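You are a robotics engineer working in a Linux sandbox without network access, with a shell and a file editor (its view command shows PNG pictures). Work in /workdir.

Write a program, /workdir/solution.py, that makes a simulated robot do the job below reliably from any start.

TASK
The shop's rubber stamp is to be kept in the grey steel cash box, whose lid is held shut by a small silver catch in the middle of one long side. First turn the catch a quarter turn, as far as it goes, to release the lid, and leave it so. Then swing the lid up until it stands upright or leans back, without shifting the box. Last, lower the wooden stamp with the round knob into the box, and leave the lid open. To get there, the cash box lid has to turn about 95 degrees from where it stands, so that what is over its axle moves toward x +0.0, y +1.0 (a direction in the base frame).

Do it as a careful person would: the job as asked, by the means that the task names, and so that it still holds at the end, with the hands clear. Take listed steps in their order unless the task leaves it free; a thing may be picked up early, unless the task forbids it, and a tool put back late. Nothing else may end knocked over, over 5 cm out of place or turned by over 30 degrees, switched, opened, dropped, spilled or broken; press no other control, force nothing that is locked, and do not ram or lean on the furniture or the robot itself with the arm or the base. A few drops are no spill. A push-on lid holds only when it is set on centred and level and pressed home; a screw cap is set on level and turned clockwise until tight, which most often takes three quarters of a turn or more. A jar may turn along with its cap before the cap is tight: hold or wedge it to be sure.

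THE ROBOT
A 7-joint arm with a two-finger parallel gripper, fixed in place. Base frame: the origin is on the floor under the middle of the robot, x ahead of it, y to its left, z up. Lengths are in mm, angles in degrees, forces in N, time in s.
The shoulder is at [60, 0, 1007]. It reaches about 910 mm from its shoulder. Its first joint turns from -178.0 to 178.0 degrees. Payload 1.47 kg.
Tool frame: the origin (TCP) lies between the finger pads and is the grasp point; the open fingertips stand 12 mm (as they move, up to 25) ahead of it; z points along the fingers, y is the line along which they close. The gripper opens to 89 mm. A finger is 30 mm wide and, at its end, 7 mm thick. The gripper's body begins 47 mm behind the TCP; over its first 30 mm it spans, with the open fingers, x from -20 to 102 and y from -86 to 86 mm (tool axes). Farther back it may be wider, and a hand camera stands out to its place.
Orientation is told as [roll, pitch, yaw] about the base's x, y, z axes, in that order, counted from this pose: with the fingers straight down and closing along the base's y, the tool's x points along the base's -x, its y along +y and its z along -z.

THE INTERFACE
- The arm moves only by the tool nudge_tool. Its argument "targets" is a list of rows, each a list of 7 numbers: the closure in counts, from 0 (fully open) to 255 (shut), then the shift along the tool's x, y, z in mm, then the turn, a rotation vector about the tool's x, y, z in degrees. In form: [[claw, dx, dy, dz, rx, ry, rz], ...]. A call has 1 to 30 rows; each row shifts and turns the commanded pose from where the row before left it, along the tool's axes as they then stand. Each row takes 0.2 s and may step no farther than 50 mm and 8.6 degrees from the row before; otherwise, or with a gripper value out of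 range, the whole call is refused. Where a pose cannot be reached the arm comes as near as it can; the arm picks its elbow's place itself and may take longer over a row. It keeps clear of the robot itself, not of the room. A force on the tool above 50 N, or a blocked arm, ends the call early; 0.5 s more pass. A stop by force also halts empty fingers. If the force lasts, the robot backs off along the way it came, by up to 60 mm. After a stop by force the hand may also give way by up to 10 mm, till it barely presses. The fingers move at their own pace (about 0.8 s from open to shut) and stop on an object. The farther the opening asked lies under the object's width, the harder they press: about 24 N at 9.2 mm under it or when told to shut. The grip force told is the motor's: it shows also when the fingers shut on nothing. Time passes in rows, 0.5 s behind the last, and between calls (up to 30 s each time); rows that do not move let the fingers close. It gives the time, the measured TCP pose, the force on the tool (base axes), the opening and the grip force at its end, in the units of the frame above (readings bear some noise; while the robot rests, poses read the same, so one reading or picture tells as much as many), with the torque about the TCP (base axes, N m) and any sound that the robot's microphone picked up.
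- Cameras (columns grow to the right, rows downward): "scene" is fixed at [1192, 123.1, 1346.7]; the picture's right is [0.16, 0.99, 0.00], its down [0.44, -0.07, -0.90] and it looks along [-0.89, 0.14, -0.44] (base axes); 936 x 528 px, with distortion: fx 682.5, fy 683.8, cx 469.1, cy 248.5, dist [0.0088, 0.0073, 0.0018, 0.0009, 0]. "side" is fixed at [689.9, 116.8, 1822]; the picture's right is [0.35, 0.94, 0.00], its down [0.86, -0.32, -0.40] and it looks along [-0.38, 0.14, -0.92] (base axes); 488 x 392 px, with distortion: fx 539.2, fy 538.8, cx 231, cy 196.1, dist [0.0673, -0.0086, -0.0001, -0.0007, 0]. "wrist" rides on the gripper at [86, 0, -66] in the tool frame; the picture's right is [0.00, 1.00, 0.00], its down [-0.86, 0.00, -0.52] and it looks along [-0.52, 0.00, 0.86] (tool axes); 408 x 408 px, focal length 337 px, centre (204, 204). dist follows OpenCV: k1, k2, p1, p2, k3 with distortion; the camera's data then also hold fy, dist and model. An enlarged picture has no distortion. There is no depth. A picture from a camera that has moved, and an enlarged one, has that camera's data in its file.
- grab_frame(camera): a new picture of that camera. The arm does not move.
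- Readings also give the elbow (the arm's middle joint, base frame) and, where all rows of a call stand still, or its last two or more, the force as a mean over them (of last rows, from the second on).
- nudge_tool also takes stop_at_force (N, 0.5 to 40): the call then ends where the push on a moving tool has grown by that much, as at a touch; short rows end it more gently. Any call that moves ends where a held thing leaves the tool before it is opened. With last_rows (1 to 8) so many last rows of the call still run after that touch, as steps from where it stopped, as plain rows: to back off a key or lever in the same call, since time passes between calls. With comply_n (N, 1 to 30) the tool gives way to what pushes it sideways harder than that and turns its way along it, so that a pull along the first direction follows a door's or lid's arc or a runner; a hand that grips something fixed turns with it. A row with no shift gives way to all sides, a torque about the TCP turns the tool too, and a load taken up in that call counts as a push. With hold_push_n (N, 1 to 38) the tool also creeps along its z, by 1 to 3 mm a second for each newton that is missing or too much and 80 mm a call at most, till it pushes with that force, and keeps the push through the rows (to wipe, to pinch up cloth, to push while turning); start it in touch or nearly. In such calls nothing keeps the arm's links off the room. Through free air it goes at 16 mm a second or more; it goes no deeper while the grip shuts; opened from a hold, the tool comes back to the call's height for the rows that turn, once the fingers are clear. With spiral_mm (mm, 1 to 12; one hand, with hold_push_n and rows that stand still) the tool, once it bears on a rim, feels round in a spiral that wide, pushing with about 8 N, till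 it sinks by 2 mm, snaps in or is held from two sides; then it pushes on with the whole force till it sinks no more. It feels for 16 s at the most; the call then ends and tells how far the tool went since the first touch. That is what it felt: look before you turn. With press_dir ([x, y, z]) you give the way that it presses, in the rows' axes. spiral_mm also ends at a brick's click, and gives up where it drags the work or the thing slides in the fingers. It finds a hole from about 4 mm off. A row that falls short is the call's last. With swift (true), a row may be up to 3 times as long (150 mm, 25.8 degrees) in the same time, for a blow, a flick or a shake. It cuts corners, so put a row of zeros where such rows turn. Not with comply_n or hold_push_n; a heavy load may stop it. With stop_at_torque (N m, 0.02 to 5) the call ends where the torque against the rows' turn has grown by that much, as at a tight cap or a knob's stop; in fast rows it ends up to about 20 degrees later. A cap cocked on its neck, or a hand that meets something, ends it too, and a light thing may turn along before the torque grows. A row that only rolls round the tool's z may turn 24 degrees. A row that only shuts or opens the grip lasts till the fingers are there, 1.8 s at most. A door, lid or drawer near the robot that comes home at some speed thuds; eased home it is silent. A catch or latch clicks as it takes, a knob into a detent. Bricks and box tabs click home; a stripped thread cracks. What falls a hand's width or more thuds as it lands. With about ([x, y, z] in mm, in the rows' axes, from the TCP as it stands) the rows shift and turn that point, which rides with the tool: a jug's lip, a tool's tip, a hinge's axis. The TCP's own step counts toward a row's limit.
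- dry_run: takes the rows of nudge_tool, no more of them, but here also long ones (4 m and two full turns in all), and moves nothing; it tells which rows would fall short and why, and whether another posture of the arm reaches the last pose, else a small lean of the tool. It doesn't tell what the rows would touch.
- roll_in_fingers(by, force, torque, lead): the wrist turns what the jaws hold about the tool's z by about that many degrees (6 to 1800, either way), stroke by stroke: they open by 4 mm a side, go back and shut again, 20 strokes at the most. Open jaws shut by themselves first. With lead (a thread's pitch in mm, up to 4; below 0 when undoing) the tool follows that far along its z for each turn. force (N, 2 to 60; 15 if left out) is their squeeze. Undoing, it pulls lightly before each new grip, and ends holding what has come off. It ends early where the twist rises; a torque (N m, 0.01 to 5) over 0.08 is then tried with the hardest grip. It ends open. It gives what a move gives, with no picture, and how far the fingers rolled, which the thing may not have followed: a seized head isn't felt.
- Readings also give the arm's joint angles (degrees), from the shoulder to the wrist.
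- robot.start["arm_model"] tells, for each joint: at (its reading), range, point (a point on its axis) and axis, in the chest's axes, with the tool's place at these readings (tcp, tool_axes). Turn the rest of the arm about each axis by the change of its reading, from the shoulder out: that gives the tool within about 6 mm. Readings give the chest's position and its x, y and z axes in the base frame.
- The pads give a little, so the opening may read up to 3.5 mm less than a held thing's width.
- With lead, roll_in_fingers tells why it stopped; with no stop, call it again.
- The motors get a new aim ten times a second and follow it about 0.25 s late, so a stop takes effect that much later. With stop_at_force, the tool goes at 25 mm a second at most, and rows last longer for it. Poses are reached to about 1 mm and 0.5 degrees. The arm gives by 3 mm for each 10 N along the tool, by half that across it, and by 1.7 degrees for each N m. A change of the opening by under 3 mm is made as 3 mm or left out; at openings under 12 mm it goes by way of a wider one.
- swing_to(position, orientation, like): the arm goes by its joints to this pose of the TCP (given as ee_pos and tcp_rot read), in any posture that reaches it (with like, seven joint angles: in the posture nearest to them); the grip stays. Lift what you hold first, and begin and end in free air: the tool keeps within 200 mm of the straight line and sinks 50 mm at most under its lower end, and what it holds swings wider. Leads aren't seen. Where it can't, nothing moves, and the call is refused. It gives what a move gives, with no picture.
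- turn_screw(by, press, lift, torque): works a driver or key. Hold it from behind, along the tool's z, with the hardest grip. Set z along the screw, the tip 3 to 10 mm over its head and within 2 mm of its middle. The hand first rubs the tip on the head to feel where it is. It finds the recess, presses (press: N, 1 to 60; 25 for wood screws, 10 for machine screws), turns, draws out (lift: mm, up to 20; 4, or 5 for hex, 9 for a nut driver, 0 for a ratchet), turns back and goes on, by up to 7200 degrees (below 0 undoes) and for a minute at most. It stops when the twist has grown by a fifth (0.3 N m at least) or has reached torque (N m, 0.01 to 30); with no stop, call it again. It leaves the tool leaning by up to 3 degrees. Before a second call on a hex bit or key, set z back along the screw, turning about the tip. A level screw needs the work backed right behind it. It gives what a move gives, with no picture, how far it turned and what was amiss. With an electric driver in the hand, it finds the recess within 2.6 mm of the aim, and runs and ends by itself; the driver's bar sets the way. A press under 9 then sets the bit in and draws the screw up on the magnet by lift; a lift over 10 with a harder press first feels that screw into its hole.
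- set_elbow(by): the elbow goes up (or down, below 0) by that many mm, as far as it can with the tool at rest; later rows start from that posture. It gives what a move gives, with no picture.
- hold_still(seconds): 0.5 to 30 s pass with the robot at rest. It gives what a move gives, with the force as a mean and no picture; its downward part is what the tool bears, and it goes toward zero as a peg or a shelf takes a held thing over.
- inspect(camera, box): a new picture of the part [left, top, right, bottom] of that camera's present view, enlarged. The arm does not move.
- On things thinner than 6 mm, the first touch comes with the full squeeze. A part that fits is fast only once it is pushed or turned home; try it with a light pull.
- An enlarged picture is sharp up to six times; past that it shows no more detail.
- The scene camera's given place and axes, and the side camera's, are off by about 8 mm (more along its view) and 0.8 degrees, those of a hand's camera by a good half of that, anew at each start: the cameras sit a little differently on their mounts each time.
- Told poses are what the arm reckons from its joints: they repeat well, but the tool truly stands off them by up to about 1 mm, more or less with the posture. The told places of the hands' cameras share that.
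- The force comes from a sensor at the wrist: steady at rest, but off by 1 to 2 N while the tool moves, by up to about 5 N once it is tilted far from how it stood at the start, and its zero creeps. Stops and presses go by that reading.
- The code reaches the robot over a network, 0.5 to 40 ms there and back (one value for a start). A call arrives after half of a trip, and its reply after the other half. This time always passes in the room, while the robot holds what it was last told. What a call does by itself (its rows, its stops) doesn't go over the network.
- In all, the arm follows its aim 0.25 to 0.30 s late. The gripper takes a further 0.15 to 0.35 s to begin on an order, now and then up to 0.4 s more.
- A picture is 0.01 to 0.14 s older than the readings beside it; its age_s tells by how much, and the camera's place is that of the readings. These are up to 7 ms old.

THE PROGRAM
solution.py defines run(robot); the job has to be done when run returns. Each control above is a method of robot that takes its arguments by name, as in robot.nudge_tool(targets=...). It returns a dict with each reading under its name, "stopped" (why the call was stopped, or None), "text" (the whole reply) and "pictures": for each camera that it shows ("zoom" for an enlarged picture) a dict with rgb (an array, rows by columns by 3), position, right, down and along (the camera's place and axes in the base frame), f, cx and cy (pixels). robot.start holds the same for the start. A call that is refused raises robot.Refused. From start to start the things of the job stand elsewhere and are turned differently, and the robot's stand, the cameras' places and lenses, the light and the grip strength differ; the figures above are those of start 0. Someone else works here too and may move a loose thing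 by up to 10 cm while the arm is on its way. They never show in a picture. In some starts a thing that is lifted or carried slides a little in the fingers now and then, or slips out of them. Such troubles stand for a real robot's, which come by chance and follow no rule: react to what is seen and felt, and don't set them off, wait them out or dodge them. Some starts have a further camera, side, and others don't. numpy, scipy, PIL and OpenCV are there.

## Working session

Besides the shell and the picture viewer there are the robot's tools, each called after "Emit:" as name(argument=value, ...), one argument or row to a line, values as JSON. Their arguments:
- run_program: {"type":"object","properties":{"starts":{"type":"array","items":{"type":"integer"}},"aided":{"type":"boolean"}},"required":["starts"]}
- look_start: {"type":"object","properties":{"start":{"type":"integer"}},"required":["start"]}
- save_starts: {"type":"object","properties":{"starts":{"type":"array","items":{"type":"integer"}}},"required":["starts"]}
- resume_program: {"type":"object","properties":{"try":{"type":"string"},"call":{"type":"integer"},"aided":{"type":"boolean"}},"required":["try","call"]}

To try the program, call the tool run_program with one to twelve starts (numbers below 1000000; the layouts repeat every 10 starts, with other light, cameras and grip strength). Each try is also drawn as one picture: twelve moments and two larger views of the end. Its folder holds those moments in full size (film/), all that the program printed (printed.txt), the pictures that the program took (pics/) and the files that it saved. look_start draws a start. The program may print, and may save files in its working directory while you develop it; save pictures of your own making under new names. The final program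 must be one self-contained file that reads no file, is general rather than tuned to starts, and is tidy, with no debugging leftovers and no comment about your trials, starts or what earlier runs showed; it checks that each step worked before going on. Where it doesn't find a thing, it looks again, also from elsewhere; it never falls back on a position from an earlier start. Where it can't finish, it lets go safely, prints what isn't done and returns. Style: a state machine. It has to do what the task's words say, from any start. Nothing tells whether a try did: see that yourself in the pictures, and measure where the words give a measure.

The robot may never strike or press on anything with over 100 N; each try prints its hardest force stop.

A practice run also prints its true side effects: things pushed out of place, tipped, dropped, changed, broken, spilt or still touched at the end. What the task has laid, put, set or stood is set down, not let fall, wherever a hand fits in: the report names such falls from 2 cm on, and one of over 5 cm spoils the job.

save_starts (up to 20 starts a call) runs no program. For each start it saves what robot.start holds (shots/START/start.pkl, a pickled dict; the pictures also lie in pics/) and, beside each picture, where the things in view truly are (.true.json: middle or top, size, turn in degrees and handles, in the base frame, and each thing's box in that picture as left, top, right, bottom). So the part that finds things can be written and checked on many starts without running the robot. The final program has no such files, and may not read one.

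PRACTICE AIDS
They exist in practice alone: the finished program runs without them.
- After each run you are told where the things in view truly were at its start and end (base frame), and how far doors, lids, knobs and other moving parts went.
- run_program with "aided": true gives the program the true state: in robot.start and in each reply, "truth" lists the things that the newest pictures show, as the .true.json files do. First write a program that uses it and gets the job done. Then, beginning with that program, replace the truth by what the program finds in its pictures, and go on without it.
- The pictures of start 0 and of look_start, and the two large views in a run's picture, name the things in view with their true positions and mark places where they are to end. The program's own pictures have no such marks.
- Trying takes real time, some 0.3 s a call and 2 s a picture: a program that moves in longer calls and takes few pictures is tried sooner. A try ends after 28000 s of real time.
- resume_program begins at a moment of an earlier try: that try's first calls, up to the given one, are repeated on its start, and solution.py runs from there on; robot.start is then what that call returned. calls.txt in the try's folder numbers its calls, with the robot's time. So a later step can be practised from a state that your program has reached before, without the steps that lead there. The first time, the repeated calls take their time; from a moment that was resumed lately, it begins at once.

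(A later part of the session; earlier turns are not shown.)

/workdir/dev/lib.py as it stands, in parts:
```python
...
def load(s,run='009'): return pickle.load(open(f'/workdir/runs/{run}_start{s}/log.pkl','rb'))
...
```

```bash
cd /workdir && sed -n 520,901p solution.py
```

```text
# ------------------------------------------------------- the state machine

DROP_SPOT = np.array([-12.0, 0.0])         # where the knob is to end, in the box's frame
STAMP_OPENING = 46.0
MOST_VISITS = 8


class Job:
    """Each state is a method that does one step, checks it and returns the next state."""

    def __init__(self, robot):
        self.robot = robot
        self.arm = Arm(robot)
        self.mount = np.zeros(6)     # the wrist camera's offset from its told place
        self.box = None
        self.box_guesses = self.guess_box()
        self.stamp, self.rest = None, "upright"
        self.stamp_in_box = False
        self.grasp = None            # the stance that grips the knob, counted from the knob
        self.holding = False
        self.catch_turned = self.lid_open = self.stamp_set_down = False

    def run(self):
        state, visits = self.find_box, {}
        try:
            while state is not None:
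                name = state.__name__
                visits[name] = visits.get(name, 0) + 1
                if visits[name] > MOST_VISITS:
                    raise GiveUp(f"too many attempts to {name.replace('_', ' ')}")
                state = state()
        except (GiveUp, self.robot.Refused) as reason:
            self.give_up(reason)
        else:
            print("Done: the catch is turned, the lid is open and the stamp is in the box.")

    # Finding and measuring the box

    def find_box(self):
        self.box = next(self.box_guesses, None)
        if self.box is None:
            raise GiveUp("the cash box was not found")
        return self.check_box if self.arm.swing(*self.overview()) else self.find_box

    def check_box(self):
        """Looks at the box from above and picks the step that is due."""
        self.arm.move(*self.overview(), opening=WIDE_OPEN, settle=2)
        view = self.arm.look(self.mount)
        (shut, shut_rating), (opened, open_rating) = (
            spot_box(view, block, self.box, 200) for block in (SHELL, BODY))
        if max(shut_rating, open_rating) < 0.35:
            return self.find_box
        lining, self.stamp_in_box = look_inside(view, opened)
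        seen = opened if lining else shut
        moved = self.offset(seen)
        if moved > 12 or not self.catch_turned:
            self.box = seen
        if moved > 45:
            return self.check_box
        if not lining:
            self.lid_open = False
            return self.survey_box
        angle, rating = lid_angle(view, self.box)
        self.lid_open = angle > 90 and rating > 0.1
        if not self.lid_open:
            return self.check_box
        if self.stamp_in_box and self.stamp_set_down:
            return None
        self.stamp_set_down = False
        return self.find_stamp

    def survey_box(self):
        """Measures the box, and the wrist camera's mount with it, from three sides."""
        askew = tool_axes(self.box[3] - 10, 40, 70)
        stations = [(self.overview(), WIDE_OPEN),
                    ((aimed(to_base(self.box, [0, -40, 55]), 330, askew), askew), 21),
                    (self.front_view(), 21)]
        views = []
        for station, opening in stations:
            self.arm.move(*station, opening=opening, settle=2)
            view = self.arm.look(self.mount)
            fit([view], spot_box(view, SHELL, self.box, 60)[0], self.mount, (8, 4, 2), calibrate=True)
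            views.append(view)
        box, mount = fit(views, *solve(views, self.box, self.mount, True), (4, 2), calibrate=True)
        if min(view.agreement(box) for view in views) < 0.55:
            return self.check_box
        self.box, self.mount = box, mount
        return self.check_catch

    def check_catch(self):
        self.arm.move(*self.front_view(), opening=21, settle=2)
        view = self.arm.look(self.mount)
        box, _ = fit([view], self.box, self.mount, (8, 4, 2))
        angle, rating = catch_angle(view, box)
        if view.agreement(box) < 0.7 or rating < 0.2:
            return self.check_box
        self.box = box
        self.catch_turned = self.catch_turned and angle > 80
        self.catch = 90 if angle > 80 else 0 if angle < 10 else angle
        return self.open_lid if self.catch_turned else self.turn_catch

    # Opening it

    def turn_catch(self):
        arm = self.arm

        def at_catch(y, roll):
            return self.at([0, y, CATCH_PIVOT[2]], 0, roll)

        if not (arm.move(*at_catch(-175, self.catch), settle=2) and self.box_stayed()):
            return self.check_catch
        if arm.move(*at_catch(-140, self.catch)) and arm.move(*at_catch(-120.5, self.catch),
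                                                             step=4, stop_at_force=5):
            arm.grip(0)
            if 4 < arm.width < 9 and arm.move(*at_catch(-120.5, 84), turn=6, settle=2):
                free_twist = arm.torque @ arm.axes[:, 2]
                for roll in range(87, 98):
                    arm.move(*at_catch(-120.5, roll), turn=2, settle=2)
                    self.catch_turned = free_twist - arm.torque @ arm.axes[:, 2] > 0.22
                    if self.catch_turned:
                        break
            arm.grip(21)
        arm.back_off(50, step=10)
        return self.check_catch

    def open_lid(self):
        """Lifts the lip on the lower finger, then lets the lid lean back against the upper one."""
        arm = self.arm

        def at_lip(y):
            return self.at([LIP.middle[0], y, LIP.middle[2]], 0, 90)

        def on_arc(angle, dip, lip_point, across, depth):
            contact = HINGE + rot(X, -angle) @ (np.r_[LIP.middle[0], lip_point] - HINGE)
            return self.at(contact + rot(X, -dip) @ [0, depth - FINGERTIP, across], dip, 90)

        def lifting(angle):
            return on_arc(angle, angle * 72 / 82, (-88.5, 56), 11.5 / 2, 0)

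        def leaning(angle):
            dip = np.interp(angle, [84, 105], [72, 60])
            return on_arc(angle, dip, (-97, 62), -24 / 2, 8.5 / np.cos(np.radians(angle - dip)))

        if not (arm.move(*at_lip(-215), settle=2) and self.box_stayed()):
            return self.check_catch
        free = arm.move(*at_lip(-135)) and arm.move(*at_lip(-112.5), step=4, stop_at_force=5)
        if free:
            arm.grip(11.5)
            unloaded = arm.force
            free = (arm.follow(map(lifting, (0, 2, 4)), settle=2)
                    and np.linalg.norm(arm.force - unloaded) < 15)
        if not free:
            arm.move(*at_lip(-112.5) if arm.opening < 21 else arm.commanded, step=4)
            arm.grip(21)
            arm.back_off(60, step=10)
            self.catch_turned = False
            return self.check_catch
        if arm.follow(map(lifting, range(6, 83, 2))):
            arm.grip(24)
            arm.follow(map(leaning, np.linspace(85, 106, 15)), settle=2)
        arm.back_off(40, step=6, opening=34)
        return self.check_box

    # Putting the stamp in

    def find_stamp(self):
        for target in self.stamp_lookouts():
            views = []
            for heading, dip, distance in self.ways_to_look(target):
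                position = aimed(target + 30 * Z, distance, tool_axes(heading, dip), above=4)
                self.travel(np.r_[position, heading, dip], WIDE_OPEN)
                views.append(self.arm.look(self.mount))
            if self.see_stamp(views, target, 190, least=0.28, sure=0.36):
                return self.reach_stamp
        raise GiveUp("the stamp was not found")

    def reach_stamp(self):
        """Hovers over the knob and makes sure that it is still there."""
        self.grasp = self.plan_grasp()
        expected, rest = self.stamp, self.rest
        if not self.travel(self.hover(self.grasp_stance(self.grasp)), STAMP_OPENING):
            return self.rise
        if not self.see_stamp([self.arm.look(self.mount)], expected, 40, least=0.25, sure=0.36):
            return self.rise
        if self.rest != rest or np.linalg.norm((self.stamp - expected)[:2]) > 6:
            return self.reach_stamp
        return self.grasp_stamp

    def grasp_stamp(self):
        arm = self.arm
        stance = self.grasp_stance(self.grasp)
        axes = tool_axes(*stance[3:])
        if arm.follow([(self.hover(stance)[:3], axes), (stance[:3], axes)], step=5, stop_at_force=5):
            arm.grip(0)
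            self.holding = 24 < arm.width < 32
            if self.holding:
                return self.carry_stamp
        return self.release

    def carry_stamp(self):
        """Keeps the stamp low and far from the counter's edge, and lifts it only to cross the rim."""
        arm = self.arm
        start = arm.stance()
        outline = to_base(self.stamp, rested(STAMP_HULL, self.rest))
        load = (outline - start[:3]) @ tool_axes(*start[3:])
        points = np.vstack([hand_points(arm.width), load])

        def over_rim(way):
            for stance in way:
                cloud = to_local(self.box, points @ tool_axes(*stance[3:]).T + stance[:3])
                needed = np.interp(BODY.distance(cloud * [1, 1, 0]), [20, 60], [RIM_Z + 16, 15])
                stance[2] += (needed - cloud[:, 2]).max()
            return way

        goal = self.drop_stance(self.grasp)
        lanes = to_local(self.box, goal[:3])[1] - np.array([0, 20, 45])
        ways = [over_rim(way_by(self.box, start, goal, lane)) for lane in lanes]
        arrived = self.take_clear_way(ways, points, step=21)
        if not self.still_holding():
            return self.rise
        if not arrived:
            raise GiveUp("the way to the box was blocked")
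        return self.set_down

    def set_down(self):
        """Lowers the stamp until it bears on the box's floor."""
        touched = self.lower()
        if not self.still_holding():
            return self.rise
        self.stamp_set_down = touched
        return self.release

    def release(self):
        self.arm.grip(STAMP_OPENING)
        self.holding = False
        self.arm.back_off(60, step=10)
        return self.rise

    def rise(self):
        self.arm.shift(max(0.0, COUNTER_Z + 130 - self.arm.position[2]) * Z, step=15)
        if self.travel(np.r_[self.overview()[0], self.box[3], 42], WIDE_OPEN) and not self.stamp_set_down:
            self.arm.swing(*self.overview())
        return self.check_box

    # What the states share

    def at(self, point, dip, roll=0.0):
        """A tool pose that is given in the box's frame."""
        return to_base(self.box, point), tool_axes(self.box[3], dip, roll)

    def overview(self):
        return self.at([0, -125, 280], 42)

    def front_view(self):
        return self.at([0, -260, 90], 8)

    def offset(self, pose):
        """How far a corner of the box would be from where it is thought to be."""
        corners = SHELL.half * [[1, 1, 0], [-1, -1, 0]]
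        return np.linalg.norm(to_base(pose, corners) - to_base(self.box, corners), axis=1).max()

    def guess_box(self):
        """Places to look for the box: where the fixed cameras see it, then along the counter."""
        for camera in ("scene", "side", "scene"):
            if camera in self.robot.start["pictures"]:
                view = View(self.robot.grab_frame(camera=camera)["pictures"][camera])
                pose, rating = spot_box(view, SHELL, np.array([480, 400, COUNTER_Z]), 280)
                if rating > 0.35:
                    yield pose
        for x in (450, 700, 200):
            yield np.array([x, 400, COUNTER_Z, 0])

    def box_stayed(self):
        view = self.arm.look(self.mount)
        eye = to_local(self.box, view.eye)
        rows = np.vstack([catch_edges(eye, self.catch), LIP.edges(eye, 6)])
        return view.edge_score(rows, self.box, PLAY).max() > 0.2

    def stamp_lookouts(self):
        """Places to look for the stamp, the likeliest first."""
        if self.stamp_in_box:
            return [to_base(self.box, [x, 0, FELT_Z]) for x in (-30, 30)]
        places = [to_base(self.box, [x, y, 0]) for x, y in
                  ((-270, 20), (-200, 0), (-260, 150), (-400, 40), (250, 20))]
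        if self.stamp is not None:
            places.insert(0, np.r_[self.stamp[:2], self.box[2]])
        return places

    def ways_to_look(self, target):
        """Two of heading, dip and distance; steep or from the free side near the box."""
        x, _, _ = to_local(self.box, target)
        if self.stamp_in_box:
            return (-20, 35, 400), (10, 50, 380)
        if -230 < x < 0:
            return (-20, 30, 420), (0, 50, 380)
        return (35, 15, 430), (10, 35, 450)

    def see_stamp(self, views, middle, reach, least, sure):
        """Notes the stamp's pose and rest if the views show it near middle."""
        best = least
        for rest in sorted(RESTS, key=lambda rest: rest != self.rest):
            pose, rating = spot_stamp(views, middle, reach, rest)
            if rating > best:
                best, self.stamp, self.rest = rating, pose, rest
            if rating > sure:
                break
        return best > least

    def grasp_stance(self, grasp):
        return grasp + np.r_[self.stamp[:3] + RESTS[self.rest][1] * Z, 0, 0]

    def drop_stance(self, grasp, above=0.0):
        knob = np.r_[DROP_SPOT, FELT_Z + RESTS[self.rest][1] + above]
        return grasp + np.r_[to_base(self.box, knob), 0, 0]

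    def hover(self, stance):
        back = -tool_axes(*stance[3:])[:, 2]
        return stance + np.r_[back * (self.box[2] + 124 - stance[2]) / back[2], 0, 0]

    def plan_grasp(self):
        """The grasp of the knob from above that best keeps the hand off the box."""
        upright = self.rest == "upright"
        hand, choices = hand_points(STAMP_OPENING), []
        for heading, dip in product(range(-200, 90, 10), range(60, 121, 15)):
            axes = tool_axes(heading, dip)
            askew = abs(axes[:, 1] @ rot(Z, self.stamp[3]) @ RESTS[self.rest][0] @ Z)
            grasp = np.r_[-axes[:, 2] * (6 if upright else 14 + abs(dip - 90) / 3), heading, dip]
            stance = self.grasp_stance(grasp)
            stances = [*np.linspace(stance, self.hover(stance), 5),
                       self.drop_stance(grasp, RIM_Z + 20), self.drop_stance(grasp)]
            room = clearance(self.box, hand, stances)
            if askew < 0.2 and room > 1 and all(map(within_reach, stances)):
                strain = abs(heading - self.box[3] + 40) / 40 + abs(dip - 90) / 6 + 10 * askew
                choices.append((min(room, 14) - strain, grasp))
        if not choices:
            raise GiveUp("the hand has no room to take the stamp")
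        return max(choices, key=lambda choice: choice[0])[1]

    def travel(self, goal, opening):
        """Takes the empty hand to a stance, around the open box if need be."""
        ways = [way_by(self.box, self.arm.stance(), goal, lane) for lane in (None, -15, -80, -160)]
        points = hand_points(max(self.arm.width, opening))
        return self.take_clear_way(ways, points, opening=opening, settle=2)

    def take_clear_way(self, ways, points, **options):
        """Follows the first of the ways that leaves room to the box, or else the roomiest."""
        way = max(ways, key=lambda way: min(round(clearance(self.box, points, way)), 12))
        return self.arm.follow([(stance[:3], tool_axes(*stance[3:])) for stance in way], **options)

    def still_holding(self):
        self.holding = self.arm.width > 10
        if not self.holding:
            self.stamp = np.r_[self.arm.position[:2], self.stamp[2:]]
        return self.holding

    def lower(self):
        """Takes the held stamp down, slowly at the end; tells whether it met something."""
        arm, floor, touch = self.arm, self.drop_stance(self.grasp)[2], np.inf
        for height, step in ((floor + 12, 5), (floor - 10, 1)):
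            while not arm.shift((height - arm.commanded[0][2]) * Z, step=step, stop_at_force=3):
                level = arm.position[2]
                if arm.width < 10 or level < floor + 4 or touch - level < 3:
                    return True
                touch, step = level, 1
        return False

    def give_up(self, reason):
        try:
            if self.holding:
                self.lower()
                self.release()
        except self.robot.Refused as refusal:
            print(f"Could not let go: {refusal}")
        steps = (("turning the catch", self.catch_turned), ("opening the lid", self.lid_open),
                 ("setting the stamp down in the box", self.stamp_set_down and self.stamp_in_box))
        print(f"Stopped, as {reason}. Not done: {', '.join(step for step, done in steps if not done)}.")


def run(robot):
    Job(robot).run()
```

```bash
cd /workdir && cat dev/build.sh dev/trace_part.py dev/sum.py; ls; ls runs 2>/dev/null | tail -5
```

```text
#!/bin/sh
cd /workdir; cat dev/parts/*.py "$@" > solution.py; python3 -c "import solution"; rm -rf __pycache__


# ---- development tracing
import pickle as _pk, functools as _ft, time as _time
_T=[];_LOG=[];_truth={}
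def _fmt(v):
    if isinstance(v,np.ndarray): return str(np.round(v,1).tolist()) if v.size<12 else '..'
    if isinstance(v,(tuple,list)): return '('+','.join(map(_fmt,v))+')'
    if isinstance(v,(float,np.floating)): return f'{v:.2f}'
    if isinstance(v,(str,int,bool,np.integer,np.bool_)): return str(v)
    return getattr(v,'__name__','')
def _wrap(f):
    @_ft.wraps(f)
    def g(*a,**k):
        t=_time.process_time();r=f(*a,**k);_T.append(f"  {f.__name__} {' '.join(x for x in a if isinstance(x,str))} -> {_fmt(r)} {_time.process_time()-t:.1f}s");return r
    return g
for _n in 'spot_box spot_stamp catch_angle lid_angle look_inside fit'.split(): globals()[_n]=_wrap(globals()[_n])
View.agreement=_wrap(View.agreement)
for _n in 'box_stayed plan_grasp lower'.split(): setattr(Job,_n,_wrap(getattr(Job,_n)))
_S=[]
def _state(f):
    @_ft.wraps(f)
    def g(s):
        _T.append('STATE '+f.__name__+'  '+str(_truth));_S.append(f.__name__);return f(s)
    return g
for _n in 'find_box check_box survey_box check_catch turn_catch open_lid find_stamp reach_stamp grasp_stamp carry_stamp set_down release rise'.split(): setattr(Job,_n,_state(getattr(Job,_n)))
class _Spy:
    def __init__(s,r): s._r=r;s.start=r.start;s.Refused=r.Refused;s.last=r.start
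    def __getattr__(s,n):
        def f(**k):
            o=getattr(s._r,n)(**k)
            for t in o.get('truth',[]) or []:
                if 'catch' in t['name'] or 'lid' in t['name']: _truth[t['name'][9:]]=(t.get('now'),t.get('pivot'))
                if 'souv' in t['name']: _truth['stamp']=(t['centre'],t['yaw'],t['tilt'])
            if 'ee_pos' in o:
                s.last=o;snd=[l for l in o['text'].split('\n') if 'sound' in l.lower() or 'reach' in l]
                _T.append(f"    t{o['time_s']} {n[:5]} {len(k.get('targets',[]))} {o['ee_pos']} {o['tcp_rot']} F{o['wrist_force']} T{o['torque']} w{o['grip_width']} q{[round(q) for q in o['joint angles']]} {(o['stopped'] or '')[:60]} {snd or ''}")
            elif n=='grab_frame':
                l=s.last;_T.append(f'    pic {len(_LOG)}')
                _LOG.append(dict(pic=o['pictures'][k['camera']],cam=k['camera'],p=np.array(l['ee_pos']),R=Rotation.from_euler('xyz',l['tcp_rot'],degrees=True).as_matrix()@POINTING_DOWN,w=l['grip_width'],truth=o.get('truth')))
            return o
        return f
def run(robot):
    try: Job(_Spy(robot)).run()
    finally:
        open('trace.txt','w').write('\n'.join(_T)+'\n');_pk.dump(_LOG,open('log.pkl','wb'))
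        if len(_S)!=16: print(' '.join(_S))
import sys,re,glob
for d in sorted(glob.glob(f'/workdir/runs/{sys.argv[1]}_*'),key=lambda d:int(d.split('start')[1])):
    T=open(d+'/trace.txt').read()
    g=lambda n:re.findall(n+r'.*?-> \(.*,([-\d.]+)\)',T)
    Q=[list(map(int,q.split(','))) for q in re.findall(r' q\[(.*?)\]',T)]
    F=max(sum(float(x)**2 for x in f.split(','))**.5 for f in re.findall(r' F\[(.*?)\]',T))
    print(d.split('start')[1],'box',*[x[1:] for x in g('spot_box')],'| ag',min(re.findall(r'agreement  -> ([\d.]+)',T)),'| catch',*re.findall(r'catch_angle  -> (\S+)',T),'| lid',*re.findall(r'lid_angle  -> \((\d+)\.00,0(\S+)\)',T)[0],'| st',*[x[1:] for x in g('spot_stamp')],'| gr',*re.findall(r'plan_grasp  -> \[.*?, .*?, .*?, (.*?)\]',T),'| q7',min(q[6] for q in Q),'q1',min(q[0] for q in Q),'F',round(F,1),*set(re.findall(r"\['.*'\]",T)))
dev
pics
runs
shots
solution.py
start0
012_start53
012_start63
012_start73
012_start83
013_start7
```

```bash
cd /workdir && dev/build.sh dev/trace_part.py && ls runs/013_start7 && cat runs/013_start7/printed.txt | head -20
```

```text
calls.txt
film
film.png
log.pkl
pics
printed.txt
solution.py
450 300 -18 True every row is in reach
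450 300 18 True every row is in reach
450 490 -18 True every row is in reach
450 490 18 True every row is in reach
660 300 -18 True every row is in reach
660 300 18 False would fall short: row 2, 3, 4, 5, 6, 7, 13 (row 2: the arm is stretched; short by 71.0 mm and 42.0 degrees; no clear posture reaches the last pose from here; it does with the tool turned by [3.0, -10.0, -11.0] degrees about the base axes)
660 490 -18 True would fall short: row 10, 11, 12, 13 (row 10: the arm is stretched; short by 32.0 mm and 8.0 degrees; another posture of the arm reaches the last pose)
660 490 18 False would fall short: row 2, 3, 4, 5, 6, 7, 10, 11, 12, 13 (row 2: the arm is stretched; short by 36.0 mm and 21.0 degrees; no clear posture reaches the last pose from here; it does with the tool turned by [25.0, -7.0, -16.0] degrees about the base axes)
```

Emit:
run_program(
  starts=[93,103,40,41,42,44],
)

```text
start 93: the program ran to its end; ended at 115 s after 57 calls; force stops 0; side effects: none; picture: runs/014_start93/film.png
truly, at the start (base frame, mm): cash box catch middle [590.0, 286.0, 844.0], turned to 0.0 degrees (shut 0.0, open 90.0); cash box lid middle [586.0, 376.0, 876.0], turned to -0.0 degrees (shut 0.0, open 105.0); souvenir stamp middle [329.0, 339.0, 839.0], turned 131.0 degrees
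truly, at the end (base frame, mm): cash box catch middle [596.0, 285.0, 833.0], turned to 90.0 degrees (shut 0.0, open 90.0); cash box lid middle [588.0, 509.0, 934.0], turned to 105.0 degrees (shut 0.0, open 105.0); souvenir stamp middle [578.0, 379.0, 843.0], turned 131.0 degrees; cash box top [589.0, 379.0, 804.0], turned 0.0 degrees; cash box middle [589.0, 380.0, 828.0], turned 0.0 degrees
truly, parts that move: cash box catch turns from 0 (shut) to 90 (open) degrees: 0 at the start, 0 to 90 on the way, 90 at the end; cash box lid turns from 0 (shut) to 105 (open) degrees: -0 at the start, -0 to 105 on the way, 105 at the end; cupboard door turns from 0 (shut) to 108 (open) degrees: 0 at the start, 0 to 0 on the way, 0 at the end; ink pad lid turns from 0 (shut) to 120 (open) degrees: -0 at the start, -0 to -0 on the way, -0 at the end; parcel scale tare button slides from 0 (shut) to 2 (open) mm: -0 at the start, -0 to -0 on the way, -0 at the end; bath start key slides from 0 (shut) to 3 (open) mm: -0 at the start, -0 to -0 on the way, -0 at the end; print key slides from 0 (shut) to 3 (open) mm: -0 at the start, -0 to -0 on the way, -0 at the end; bath timer dial turns from 0 (shut) to 180 (open) degrees: 0 at the start, 0 to 0 on the way, 0 at the end
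Done: the catch is turned, the lid is open and the stamp is in the box.

start 103: the program ran to its end; ended at 117 s after 57 calls; force stops 0; side effects: none; picture: runs/014_start103/film.png
truly, at the start (base frame, mm): cash box catch middle [590.0, 286.0, 844.0], turned to 0.0 degrees (shut 0.0, open 90.0); cash box lid middle [586.0, 376.0, 876.0], turned to -0.0 degrees (shut 0.0, open 105.0); souvenir stamp middle [329.0, 339.0, 839.0], turned 131.0 degrees
truly, at the end (base frame, mm): cash box catch middle [595.0, 285.0, 833.0], turned to 90.0 degrees (shut 0.0, open 90.0); cash box lid middle [588.0, 509.0, 934.0], turned to 105.0 degrees (shut 0.0, open 105.0); souvenir stamp middle [577.0, 379.0, 843.0], turned 131.0 degrees; cash box top [588.0, 379.0, 804.0], turned -1.0 degrees; cash box middle [588.0, 380.0, 828.0], turned -1.0 degrees
truly, parts that move: cash box catch turns from 0 (shut) to 90 (open) degrees: 0 at the start, 0 to 90 on the way, 90 at the end; cash box lid turns from 0 (shut) to 105 (open) degrees: -0 at the start, -0 to 105 on the way, 105 at the end; cupboard door turns from 0 (shut) to 108 (open) degrees: 0 at the start, 0 to 0 on the way, 0 at the end; ink pad lid turns from 0 (shut) to 120 (open) degrees: -0 at the start, -0 to -0 on the way, -0 at the end; parcel scale tare button slides from 0 (shut) to 2 (open) mm: -0 at the start, -0 to -0 on the way, -0 at the end; printer power switch slides from 0 (shut) to 10 (open) mm: 0 at the start, 0 to 0 on the way, 0 at the end; bath start key slides from 0 (shut) to 3 (open) mm: -0 at the start, -0 to -0 on the way, -0 at the end; print key slides from 0 (shut) to 3 (open) mm: -0 at the start, -0 to -0 on the way, -0 at the end
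Done: the catch is turned, the lid is open and the stamp is in the box.

start 40: the program ran to its end; ended at 110 s after 57 calls; force stops 0; side effects: none; picture: runs/014_start40/film.png
truly, at the start (base frame, mm): cash box catch middle [563.0, 307.0, 844.0], turned to 0.0 degrees (shut 0.0, open 90.0); cash box lid middle [558.0, 397.0, 876.0], turned to -0.0 degrees (shut 0.0, open 105.0); souvenir stamp middle [339.0, 395.0, 839.0], turned 29.0 degrees
truly, at the end (base frame, mm): cash box catch middle [568.0, 307.0, 833.0], turned to 90.0 degrees (shut 0.0, open 90.0); cash box lid middle [559.0, 530.0, 934.0], turned to 105.0 degrees (shut 0.0, open 105.0); souvenir stamp middle [550.0, 400.0, 843.0], turned 28.0 degrees; cash box top [560.0, 400.0, 804.0], turned 0.0 degrees; cash box middle [560.0, 401.0, 828.0], turned 0.0 degrees; ink pad lid middle [475.0, 612.0, 815.0], turned to -0.0 degrees (shut 0.0, open 120.0); ink pad middle [475.0, 615.0, 806.0], turned 0.0 degrees
truly, parts that move: cash box catch turns from 0 (shut) to 90 (open) degrees: 0 at the start, 0 to 90 on the way, 90 at the end; cash box lid turns from 0 (shut) to 105 (open) degrees: -0 at the start, -0 to 105 on the way, 105 at the end; ink pad lid turns from 0 (shut) to 120 (open) degrees: -0 at the start, -0 to -0 on the way, -0 at the end; cupboard door turns from 0 (shut) to 108 (open) degrees: 0 at the start, 0 to 0 on the way, 0 at the end; bath start key slides from 0 (shut) to 3 (open) mm: -0 at the start, -0 to -0 on the way, -0 at the end; printer power switch slides from 0 (shut) to 10 (open) mm: 0 at the start, 0 to 0 on the way, 0 at the end; bath timer dial turns from 0 (shut) to 180 (open) degrees: 0 at the start, 0 to 0 on the way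, 0 at the end; print key slides from 0 (shut) to 3 (open) mm: -0 at the start, -0 to -0 on the way, -0 at the end
Done: the catch is turned, the lid is open and the stamp is in the box.

start 41: the program ran to its end; ended at 112 s after 57 calls; force stops 0; side effects: none; picture: runs/014_start41/film.png
truly, at the start (base frame, mm): cash box catch middle [513.0, 257.0, 844.0], turned to 0.0 degrees (shut 0.0, open 90.0); cash box lid middle [508.0, 347.0, 876.0], turned to -0.0 degrees (shut 0.0, open 105.0); souvenir stamp middle [246.0, 286.0, 839.0], turned 49.0 degrees
truly, at the end (base frame, mm): cash box catch middle [518.0, 256.0, 833.0], turned to 90.0 degrees (shut 0.0, open 90.0); cash box lid middle [508.0, 480.0, 934.0], turned to 105.0 degrees (shut 0.0, open 105.0); souvenir stamp middle [500.0, 348.0, 843.0], turned 52.0 degrees; cash box top [510.0, 350.0, 804.0], turned 0.0 degrees; cash box middle [510.0, 351.0, 828.0], turned 0.0 degrees; ink pad lid middle [425.0, 562.0, 815.0], turned to -0.0 degrees (shut 0.0, open 120.0); ink pad middle [425.0, 565.0, 806.0], turned 0.0 degrees
truly, parts that move: cash box catch turns from 0 (shut) to 90 (open) degrees: 0 at the start, 0 to 90 on the way, 90 at the end; cash box lid turns from 0 (shut) to 105 (open) degrees: -0 at the start, -0 to 105 on the way, 105 at the end; ink pad lid turns from 0 (shut) to 120 (open) degrees: -0 at the start, -0 to -0 on the way, -0 at the end; cupboard door turns from 0 (shut) to 108 (open) degrees: 0 at the start, 0 to 0 on the way, 0 at the end; parcel scale tare button slides from 0 (shut) to 2 (open) mm: -0 at the start, -0 to -0 on the way, -0 at the end; bath start key slides from 0 (shut) to 3 (open) mm: -0 at the start, -0 to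 -0 on the way, -0 at the end; printer power switch slides from 0 (shut) to 10 (open) mm: 0 at the start, 0 to 0 on the way, 0 at the end; bath timer dial turns from 0 (shut) to 180 (open) degrees: 0 at the start, 0 to 0 on the way, 0 at the end
Done: the catch is turned, the lid is open and the stamp is in the box.

start 42: the program ran to its end; ended at 120 s after 57 calls; force stops 0; side effects: none; picture: runs/014_start42/film.png
truly, at the start (base frame, mm): cash box catch middle [566.0, 221.0, 844.0], turned to 0.0 degrees (shut 0.0, open 90.0); cash box lid middle [542.0, 309.0, 876.0], turned to -0.0 degrees (shut 0.0, open 105.0); souvenir stamp middle [212.0, 351.0, 839.0], turned -33.0 degrees
truly, at the end (base frame, mm): cash box catch middle [571.0, 222.0, 833.0], turned to 90.0 degrees (shut 0.0, open 90.0); cash box lid middle [514.0, 439.0, 934.0], turned to 105.0 degrees (shut 0.0, open 105.0); souvenir stamp middle [532.0, 310.0, 843.0], turned -37.0 degrees; cash box top [543.0, 312.0, 804.0], turned 12.0 degrees; cash box middle [543.0, 313.0, 828.0], turned 12.0 degrees
truly, parts that move: cash box catch turns from 0 (shut) to 90 (open) degrees: 0 at the start, 0 to 90 on the way, 90 at the end; cash box lid turns from 0 (shut) to 105 (open) degrees: -0 at the start, -0 to 105 on the way, 105 at the end; cupboard door turns from 0 (shut) to 108 (open) degrees: 0 at the start, 0 to 0 on the way, 0 at the end; ink pad lid turns from 0 (shut) to 120 (open) degrees: -0 at the start, -0 to -0 on the way, -0 at the end; parcel scale tare button slides from 0 (shut) to 2 (open) mm: -0 at the start, -0 to -0 on the way, -0 at the end; bath start key slides from 0 (shut) to 3 (open) mm: -0 at the start, -0 to -0 on the way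, -0 at the end; printer power switch slides from 0 (shut) to 10 (open) mm: 0 at the start, 0 to 0 on the way, 0 at the end; bath timer dial turns from 0 (shut) to 180 (open) degrees: 0 at the start, 0 to 0 on the way, 0 at the end
Done: the catch is turned, the lid is open and the stamp is in the box.

start 44: the program ran to its end; ended at 111 s after 57 calls; force stops 0; side effects: none; picture: runs/014_start44/film.png
truly, at the start (base frame, mm): cash box catch middle [553.0, 266.0, 844.0], turned to 0.0 degrees (shut 0.0, open 90.0); cash box lid middle [560.0, 356.0, 876.0], turned to -0.0 degrees (shut 0.0, open 105.0); souvenir stamp middle [270.0, 440.0, 839.0], turned -29.0 degrees
truly, at the end (base frame, mm): cash box catch middle [557.0, 265.0, 833.0], turned to 90.0 degrees (shut 0.0, open 90.0); cash box lid middle [577.0, 488.0, 934.0], turned to 105.0 degrees (shut 0.0, open 105.0); souvenir stamp middle [552.0, 361.0, 843.0], turned -29.0 degrees; cash box top [562.0, 359.0, 804.0], turned -8.0 degrees; cash box middle [562.0, 360.0, 828.0], turned -8.0 degrees
truly, parts that move: cash box catch turns from 0 (shut) to 90 (open) degrees: 0 at the start, 0 to 90 on the way, 90 at the end; cash box lid turns from 0 (shut) to 105 (open) degrees: -0 at the start, -0 to 105 on the way, 105 at the end; cupboard door turns from 0 (shut) to 108 (open) degrees: 0 at the start, 0 to 0 on the way, 0 at the end; ink pad lid turns from 0 (shut) to 120 (open) degrees: -0 at the start, -0 to -0 on the way, -0 at the end; bath start key slides from 0 (shut) to 3 (open) mm: -0 at the start, -0 to -0 on the way, -0 at the end; printer power switch slides from 0 (shut) to 10 (open) mm: 0 at the start, 0 to 0 on the way, 0 at the end; bath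 timer dial turns from 0 (shut) to 180 (open) degrees: 0 at the start, 0 to 0 on the way, 0 at the end; bath lid turns from 0 (shut) to 105 (open) degrees: -0 at the start, -0 to -0 on the way, -0 at the end
Done: the catch is turned, the lid is open and the stamp is in the box.
```

View /workdir/runs/014_start42/film.png

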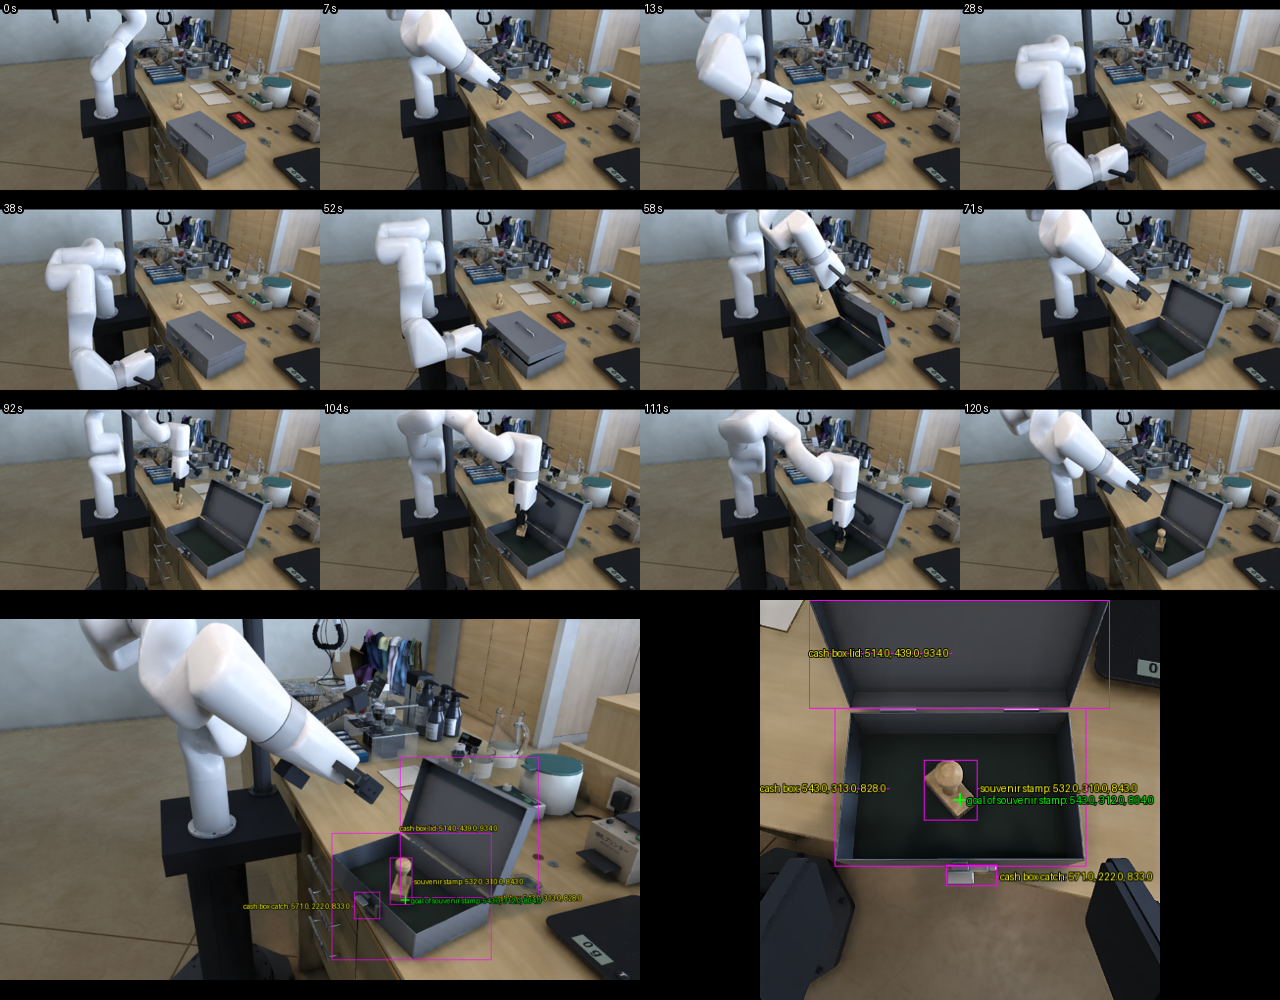

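```bash
cd /workdir && python3 dev/sum.py 014; cut -c1-210 runs/014_start42/trace.txt | tail -48
```

```text
40 box .81 .72 .62 .70 .51 .65 .40 .58 .41 .59 | ag 0.88 | catch (0,0.44) (87,0.48) | lid 105 .26 | st .48 .55 | gr -60.0, 90.0 | q7 -154 q1 -52 F 2.6
41 box .84 .75 .49 .73 .49 .64 .43 .63 .43 .62 | ag 0.85 | catch (3,0.46) (90,0.49) | lid 103 .27 | st .40 .47 | gr -60.0, 90.0 | q7 -159 q1 -94 F 2.7
42 box .88 .75 .45 .75 .51 .65 .40 .63 .39 .62 | ag 0.89 | catch (0,0.35) (90,0.39) | lid 102 .28 | st .40 .39 | gr -50.0, 90.0 | q7 -146 q1 -49 F 2.0
44 box .86 .68 .61 .72 .55 .62 .38 .59 .39 .59 | ag 0.88 | catch (3,0.40) (90,0.43) | lid 107 .32 | st .47 .46 | gr -70.0, 90.0 | q7 -158 q1 -39 F 4.2
93 box .79 .74 .57 .74 .50 .71 .39 .59 .40 .58 | ag 0.88 | catch (3,0.47) (90,0.41) | lid 106 .26 | st .40 .49 | gr -60.0, 90.0 | q7 -151 q1 -55 F 3.0
103 box .76 .79 .58 .70 .49 .74 .39 .54 .39 .54 | ag 0.90 | catch (3,0.47) (90,0.46) | lid 105 .32 | st .37 .47 | gr -60.0, 90.0 | q7 -151 q1 -54 F 4.0
    t48.3 nudge 6 [512.5, 189.1, 858.7] [-89.9, 0.3, -167.7] F[0.0, 0.0, 0.3] T[-0.06, -0.02, -0.01] w20.8 q[-10, 43, 3, 108, 72, 98, -62]  
    t50.1 nudge 3 [512.5, 189.0, 858.7] [-89.9, 0.3, -167.7] F[0.0, -0.1, 0.7] T[-0.11, -0.03, -0.01] w10.8 q[-10, 43, 3, 108, 72, 98, -62]  
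    t51.6 nudge 5 [512.5, 189.2, 874.4] [-86.3, 0.1, -167.8] F[0.0, -0.2, -2.0] T[-0.12, 0.01, 0.01] w11.2 q[-9, 38, 2, 110, 71, 96, -60]  
    t58.2 nudge 30 [487.3, 302.2, 1033.9] [-33.5, 0.5, -167.8] F[0.5, -0.1, 0.0] T[-0.11, 0.02, 0.01] w11.2 q[13, 2, 10, 110, 36, 66, -4]  
    t60.6 nudge 9 [474.1, 360.1, 1050.3] [-17.9, 0.4, -167.8] F[0.1, 0.7, 0.5] T[-0.05, 0.0, 0.0] w10.8 q[21, 7, 15, 98, 16, 68, 18]  
    t62.1 nudge 3 [474.1, 360.2, 1050.3] [-17.9, 0.4, -167.8] F[0.1, 0.7, 0.5] T[-0.07, 0.02, 0.0] w24.0 q[21, 7, 15, 98, 16, 68, 18]  
    t66.1 nudge 17 [460.2, 424.8, 1029.6] [-29.8, 0.1, -167.9] F[0.4, 0.5, 0.6] T[-0.12, 0.04, 0.03] w24.0 q[22, 10, 18, 101, 28, 58, 14]  
    t68.0 nudge 7 [464.5, 405.2, 1064.0] [-29.8, 0.2, -167.9] F[0.3, 0.7, 0.4] T[-0.13, 0.03, 0.03] w34.0 q[20, 8, 17, 99, 28, 64, 14]  
STATE check_box  {}
    t71.4 nudge 14 [569.3, 188.6, 1079.6] [0.4, 48.0, -77.4] F[0.3, 0.5, 0.8] T[-0.14, 0.0, 0.04] w88.5 q[-4, 14, 6, 91, 46, 87, -108]  
    pic 9
  spot_box  -> ([534.6, 311.7, 800.0, 12.0],0.40) 0.7s
  spot_box  -> ([543.6, 310.7, 800.0, 12.0],0.63) 0.6s
  look_inside  -> (True,False) 0.0s
  lid_angle  -> (102.00,0.28) 0.1s
STATE find_stamp  {}
    t76.2 nudge 14 [434.2, 46.8, 1018.0] [0.2, 74.6, -54.8] F[0.0, 0.2, 1.0] T[-0.14, -0.09, 0.0] w88.5 q[-20, 22, 2, 100, 41, 121, -144]  
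    pic 10
    t79.2 nudge 12 [310.0, 72.1, 1117.9] [0.7, 54.8, -79.3] F[0.3, 0.3, 0.6] T[-0.11, 0.01, 0.04] w88.5 q[-23, -31, -3, 132, 44, 110, -122]  
    pic 11
  spot_stamp upright -> ([212.4, 350.8, 800.0, 147.8],0.40) 6.1s
STATE reach_stamp  {}
  plan_grasp  -> [-0.0, -0.0, 6.0, -50.0, 90.0] 0.2s
    t92.1 nudge 21 [212.5, 350.0, 921.6] [0.3, 0.4, -140.1] F[0.3, 0.3, 0.5] T[-0.05, 0.04, 0.0] w46.5 q[3, -28, 59, 138, 27, 60, 5]  
    pic 12
  spot_stamp upright -> ([211.2, 350.8, 800.0, 146.7],0.39) 1.1s
STATE grasp_stamp  {}
    t96.3 nudge 12 [211.5, 350.7, 869.0] [0.3, 0.4, -140.1] F[0.2, 0.3, 0.3] T[-0.05, 0.02, 0.0] w46.5 q[-1, -21, 67, 143, 26, 49, 7]  
    t98.1 nudge 3 [211.5, 350.7, 869.1] [0.3, 0.4, -140.1] F[0.1, 0.3, 0.3] T[-0.03, 0.04, -0.01] w28.5 q[-1, -21, 67, 143, 26, 49, 7]  
STATE carry_stamp  {}
    t103.9 nudge 26 [531.5, 309.3, 941.1] [0.2, 0.2, -140.0] F[0.1, 0.3, -0.1] T[-0.05, 0.01, 0.0] w28.5 q[-5, 26, 47, 96, -20, 67, 7]  
STATE set_down  {}
    t106.6 nudge 11 [532.4, 308.4, 886.6] [0.2, 0.1, -140.1] F[-0.1, 0.3, -0.1] T[-0.07, -0.01, 0.0] w28.5 q[-4, 29, 44, 100, -23, 60, 9]  
    t110.6 nudge 23 [532.0, 309.1, 873.0] [0.3, 0.2, -140.1] F[0.6, 0.1, 0.9] T[-0.04, 0.01, 0.01] w28.5 q[-3, 30, 43, 102, -24, 58, 9] stopped in row 17: the force on the tool changed by as much  
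  lower  -> True 0.0s
STATE release  {}
    t112.4 nudge 3 [532.0, 309.1, 873.0] [0.3, 0.2, -140.1] F[0.2, 0.1, 0.5] T[-0.02, 0.03, 0.01] w45.5 q[-3, 30, 43, 102, -24, 58, 9]  
    t114.2 nudge 6 [532.1, 308.5, 933.0] [0.3, 0.3, -140.1] F[0.2, 0.4, 0.3] T[-0.08, 0.03, 0.0] w45.5 q[-4, 26, 45, 97, -20, 65, 6]  
STATE rise  {}
    t114.9 nudge 1 [532.0, 308.7, 932.7] [0.3, 0.2, -140.1] F[0.1, 0.4, 0.1] T[-0.08, 0.02, 0.0] w46.0 q[-4, 26, 45, 97, -20, 65, 6]  
    t118.5 nudge 15 [570.7, 188.4, 1079.5] [0.1, 48.1, -77.7] F[0.2, 0.6, 0.5] T[-0.14, 0.01, 0.04] w88.5 q[-49, 26, 63, 93, 26, 77, -96]  
STATE check_box  {}
    t119.6 nudge 3 [570.6, 188.5, 1079.5] [0.1, 48.1, -77.7] F[0.2, 0.6, 0.6] T[-0.13, 0.0, 0.03] w88.5 q[-49, 25, 63, 93, 26, 77, -96]  
    pic 13
  spot_box  -> ([534.6, 311.7, 800.0, 12.0],0.39) 1.0s
  spot_box  -> ([543.6, 311.7, 800.0, 12.0],0.62) 1.0s
  look_inside  -> (True,True) 0.0s
  lid_angle  -> (104.00,0.29) 0.2s
```

```bash
cd /workdir && ls shots | head -30 | tr '\n' ' '; python3 - <<'E'
import json,glob
for s in range(10):
    d={}
    for f in glob.glob(f'shots/{s}/pics/*.true.json'):
        j=json.load(open(f))
        for t in (j if isinstance(j,list) else j.get('things',j.get('truth',[]))):
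            d[t['name']]=t
    print(s,[(k,d[k].get('centre'),d[k].get('yaw')) for k in d if 'souv' in k or k=='cash box lid' or k=='cash box catch'])
E
sed -n 1,5p runs/014_start42/calls.txt | cut -c1-200
```

```text
0 1 10 11 12 13 14 15 16 17 18 19 2 3 4 5 6 7 8 9 0 [('cash box catch', [563.0, 307.0, 844.0], None), ('cash box lid', [558.0, 397.0, 876.0], None), ('souvenir stamp', [339.0, 395.0, 839.0], 29.0)]
1 [('cash box catch', [513.0, 257.0, 844.0], None), ('cash box lid', [508.0, 347.0, 876.0], None), ('souvenir stamp', [246.0, 286.0, 839.0], 49.0)]
2 [('cash box catch', [566.0, 221.0, 844.0], None), ('cash box lid', [542.0, 309.0, 876.0], None), ('souvenir stamp', [212.0, 351.0, 839.0], -33.0)]
3 [('cash box catch', [590.0, 286.0, 844.0], None), ('cash box lid', [586.0, 376.0, 876.0], None), ('souvenir stamp', [329.0, 339.0, 839.0], 131.0)]
4 [('cash box catch', [553.0, 266.0, 844.0], None), ('cash box lid', [560.0, 356.0, 876.0], None), ('souvenir stamp', [270.0, 440.0, 839.0], -29.0)]
5 [('cash box catch', [617.0, 294.0, 844.0], None), ('cash box lid', [629.0, 384.0, 876.0], None), ('souvenir stamp', [375.0, 332.0, 839.0], 84.0)]
6 [('cash box catch', [563.0, 257.0, 844.0], None), ('cash box lid', [558.0, 347.0, 876.0], None), ('souvenir stamp', [343.0, 319.0, 839.0], 11.0)]
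7 [('cash box catch', [468.0, 368.0, 844.0], None), ('cash box lid', [473.0, 458.0, 876.0], None), ('souvenir stamp', [219.0, 460.0, 839.0], -17.0)]
8 [('cash box catch', [519.0, 305.0, 844.0], None), ('cash box lid', [539.0, 394.0, 876.0], None), ('souvenir stamp', [312.0, 356.0, 839.0], -10.0)]
9 [('cash box catch', [563.0, 257.0, 844.0], None), ('cash box lid', [558.0, 347.0, 876.0], None), ('souvenir stamp', [260.0, 286.0, 839.0], -104.0)]
1 0.1 s grab_frame
2 6.5 s swing_to
3 7.7 s nudge_tool
4 7.7 s grab_frame
5 10.0 s nudge_tool
```

```bash
cd /workdir && python3 - <<'E'
import pickle,numpy as np
s=pickle.load(open('shots/0/start.pkl','rb'))
m=s['arm_model']
print(m if len(str(m))<1800 else str(m)[:1800])
E
sed -n '/^def run(robot):/,$p' runs/013_start7/solution.py | tail -32; grep -n "within_reach\|WRIST_" dev/parts/*.py
```

```text
{'at': [-99.24, -49.61, 42.61, 92.82, 37.34, 121.8, 133.49], 'range': [[-175.0, 175.0], [-116.0, 118.0], [-175.0, 175.0], [-3.0, 181.0], [-175.0, 175.0], [-95.0, 178.0], [-175.0, 175.0]], 'point': [[60.0, 0.0, 0.0], [60.0, 0.0, 0.0], [95.8, 220.3, 189.9], [126.9, 189.8, 219.3], [338.9, 34.9, 452.5], [338.9, 34.9, 452.5], [391.3, -20.3, 355.6]], 'axis': [[0.0, 0.0, 1.0], [0.987, -0.1605, 0.0], [0.1222, 0.7517, 0.6481], [0.7969, 0.3149, -0.5156], [0.5849, -0.6157, 0.528], [0.7253, 0.6885, -0.0006], [0.0005, -0.0014, -1.0]], 'slides': [False, False, False, False, False, False, False], 'tcp': [391.4, -20.5, 205.8], 'tool_axes': [[-1.0, -0.0003, -0.0005], [-0.0003, 1.0, -0.0014], [0.0005, -0.0014, -1.0]]}
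def run(robot):
    Job(robot).run()

def run(robot):
    import pickle,re
    arm=Arm(robot);S=View(robot.start['pictures']['scene']);L=[]
    arm.swing(np.array([560,100,1000.]),tool_axes(0,45))
    R=tool_axes(np.degrees(np.arctan2(S.eye[1]-100,S.eye[0]-560))-90,90);arm.move(np.array([560,100,1000.]),R)
    for w in (6,21):
        arm.grip(w);u,v=S.project(arm.position+30*Z)
        p=list(robot.inspect(camera='scene',box=[int(u-110),int(max(0,v-110)),int(u+110),int(v+110)])['pictures'].values())[0]
        L.append(dict(pic=p,p=arm.position,R=arm.axes,w=arm.width))
    pickle.dump(L,open('log.pkl','wb'))
    for x,y,yaw in product((450,660),(300,490),(-18,18)):
        box=np.array([x,y,800.,yaw]);at=lambda p,d,r=0:(to_base(box,p),tool_axes(yaw,d,r))
        ok=arm.swing(*at([0,-125,280],42))
        ask=tool_axes(yaw-10,40,70)
        seq=[(aimed(to_base(box,[0,-40,55]),330,ask),ask),at([0,-260,90],8),at([0,-175,36],0),at([0,-120,36],0),at([0,-120,36],0,92),at([0,-260,90],8),at([-57,-215,59],0,90),at([-57,-112,59],0,90),at([-57,-60,190],36,90),at([-57,62,252],72,90),at([-57,130,231],60,90),at([-57,110,266],60,90),at([0,-125,280],42)]
        p,A=arm.commanded;rows=[]
        for q,B in seq: rows.append([100,*((q-p)@A).tolist(),*np.degrees(Rotation.from_matrix(A.T@B).as_rotvec()).tolist()]);p,A=q,B
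        try: t=robot.dry_run(targets=rows)['text']
        except robot.Refused as e: t=str(e)
        print(x,y,yaw,ok,t[:420].replace('\n',' '))
dev/parts/c_arm.py:10:WRIST_BEHIND_TCP = 247.0
dev/parts/c_arm.py:11:WRIST_REACH = 705.0
dev/parts/c_arm.py:139:def within_reach(stance):
dev/parts/c_arm.py:140:    wrist = stance[:3] - WRIST_BEHIND_TCP * tool_axes(*stance[3:])[:, 2]
dev/parts/c_arm.py:141:    return np.linalg.norm(wrist - SHOULDER) < WRIST_REACH
dev/parts/d_job.py:334:            if askew < 0.2 and room > 1 and all(map(within_reach, stances)):
```

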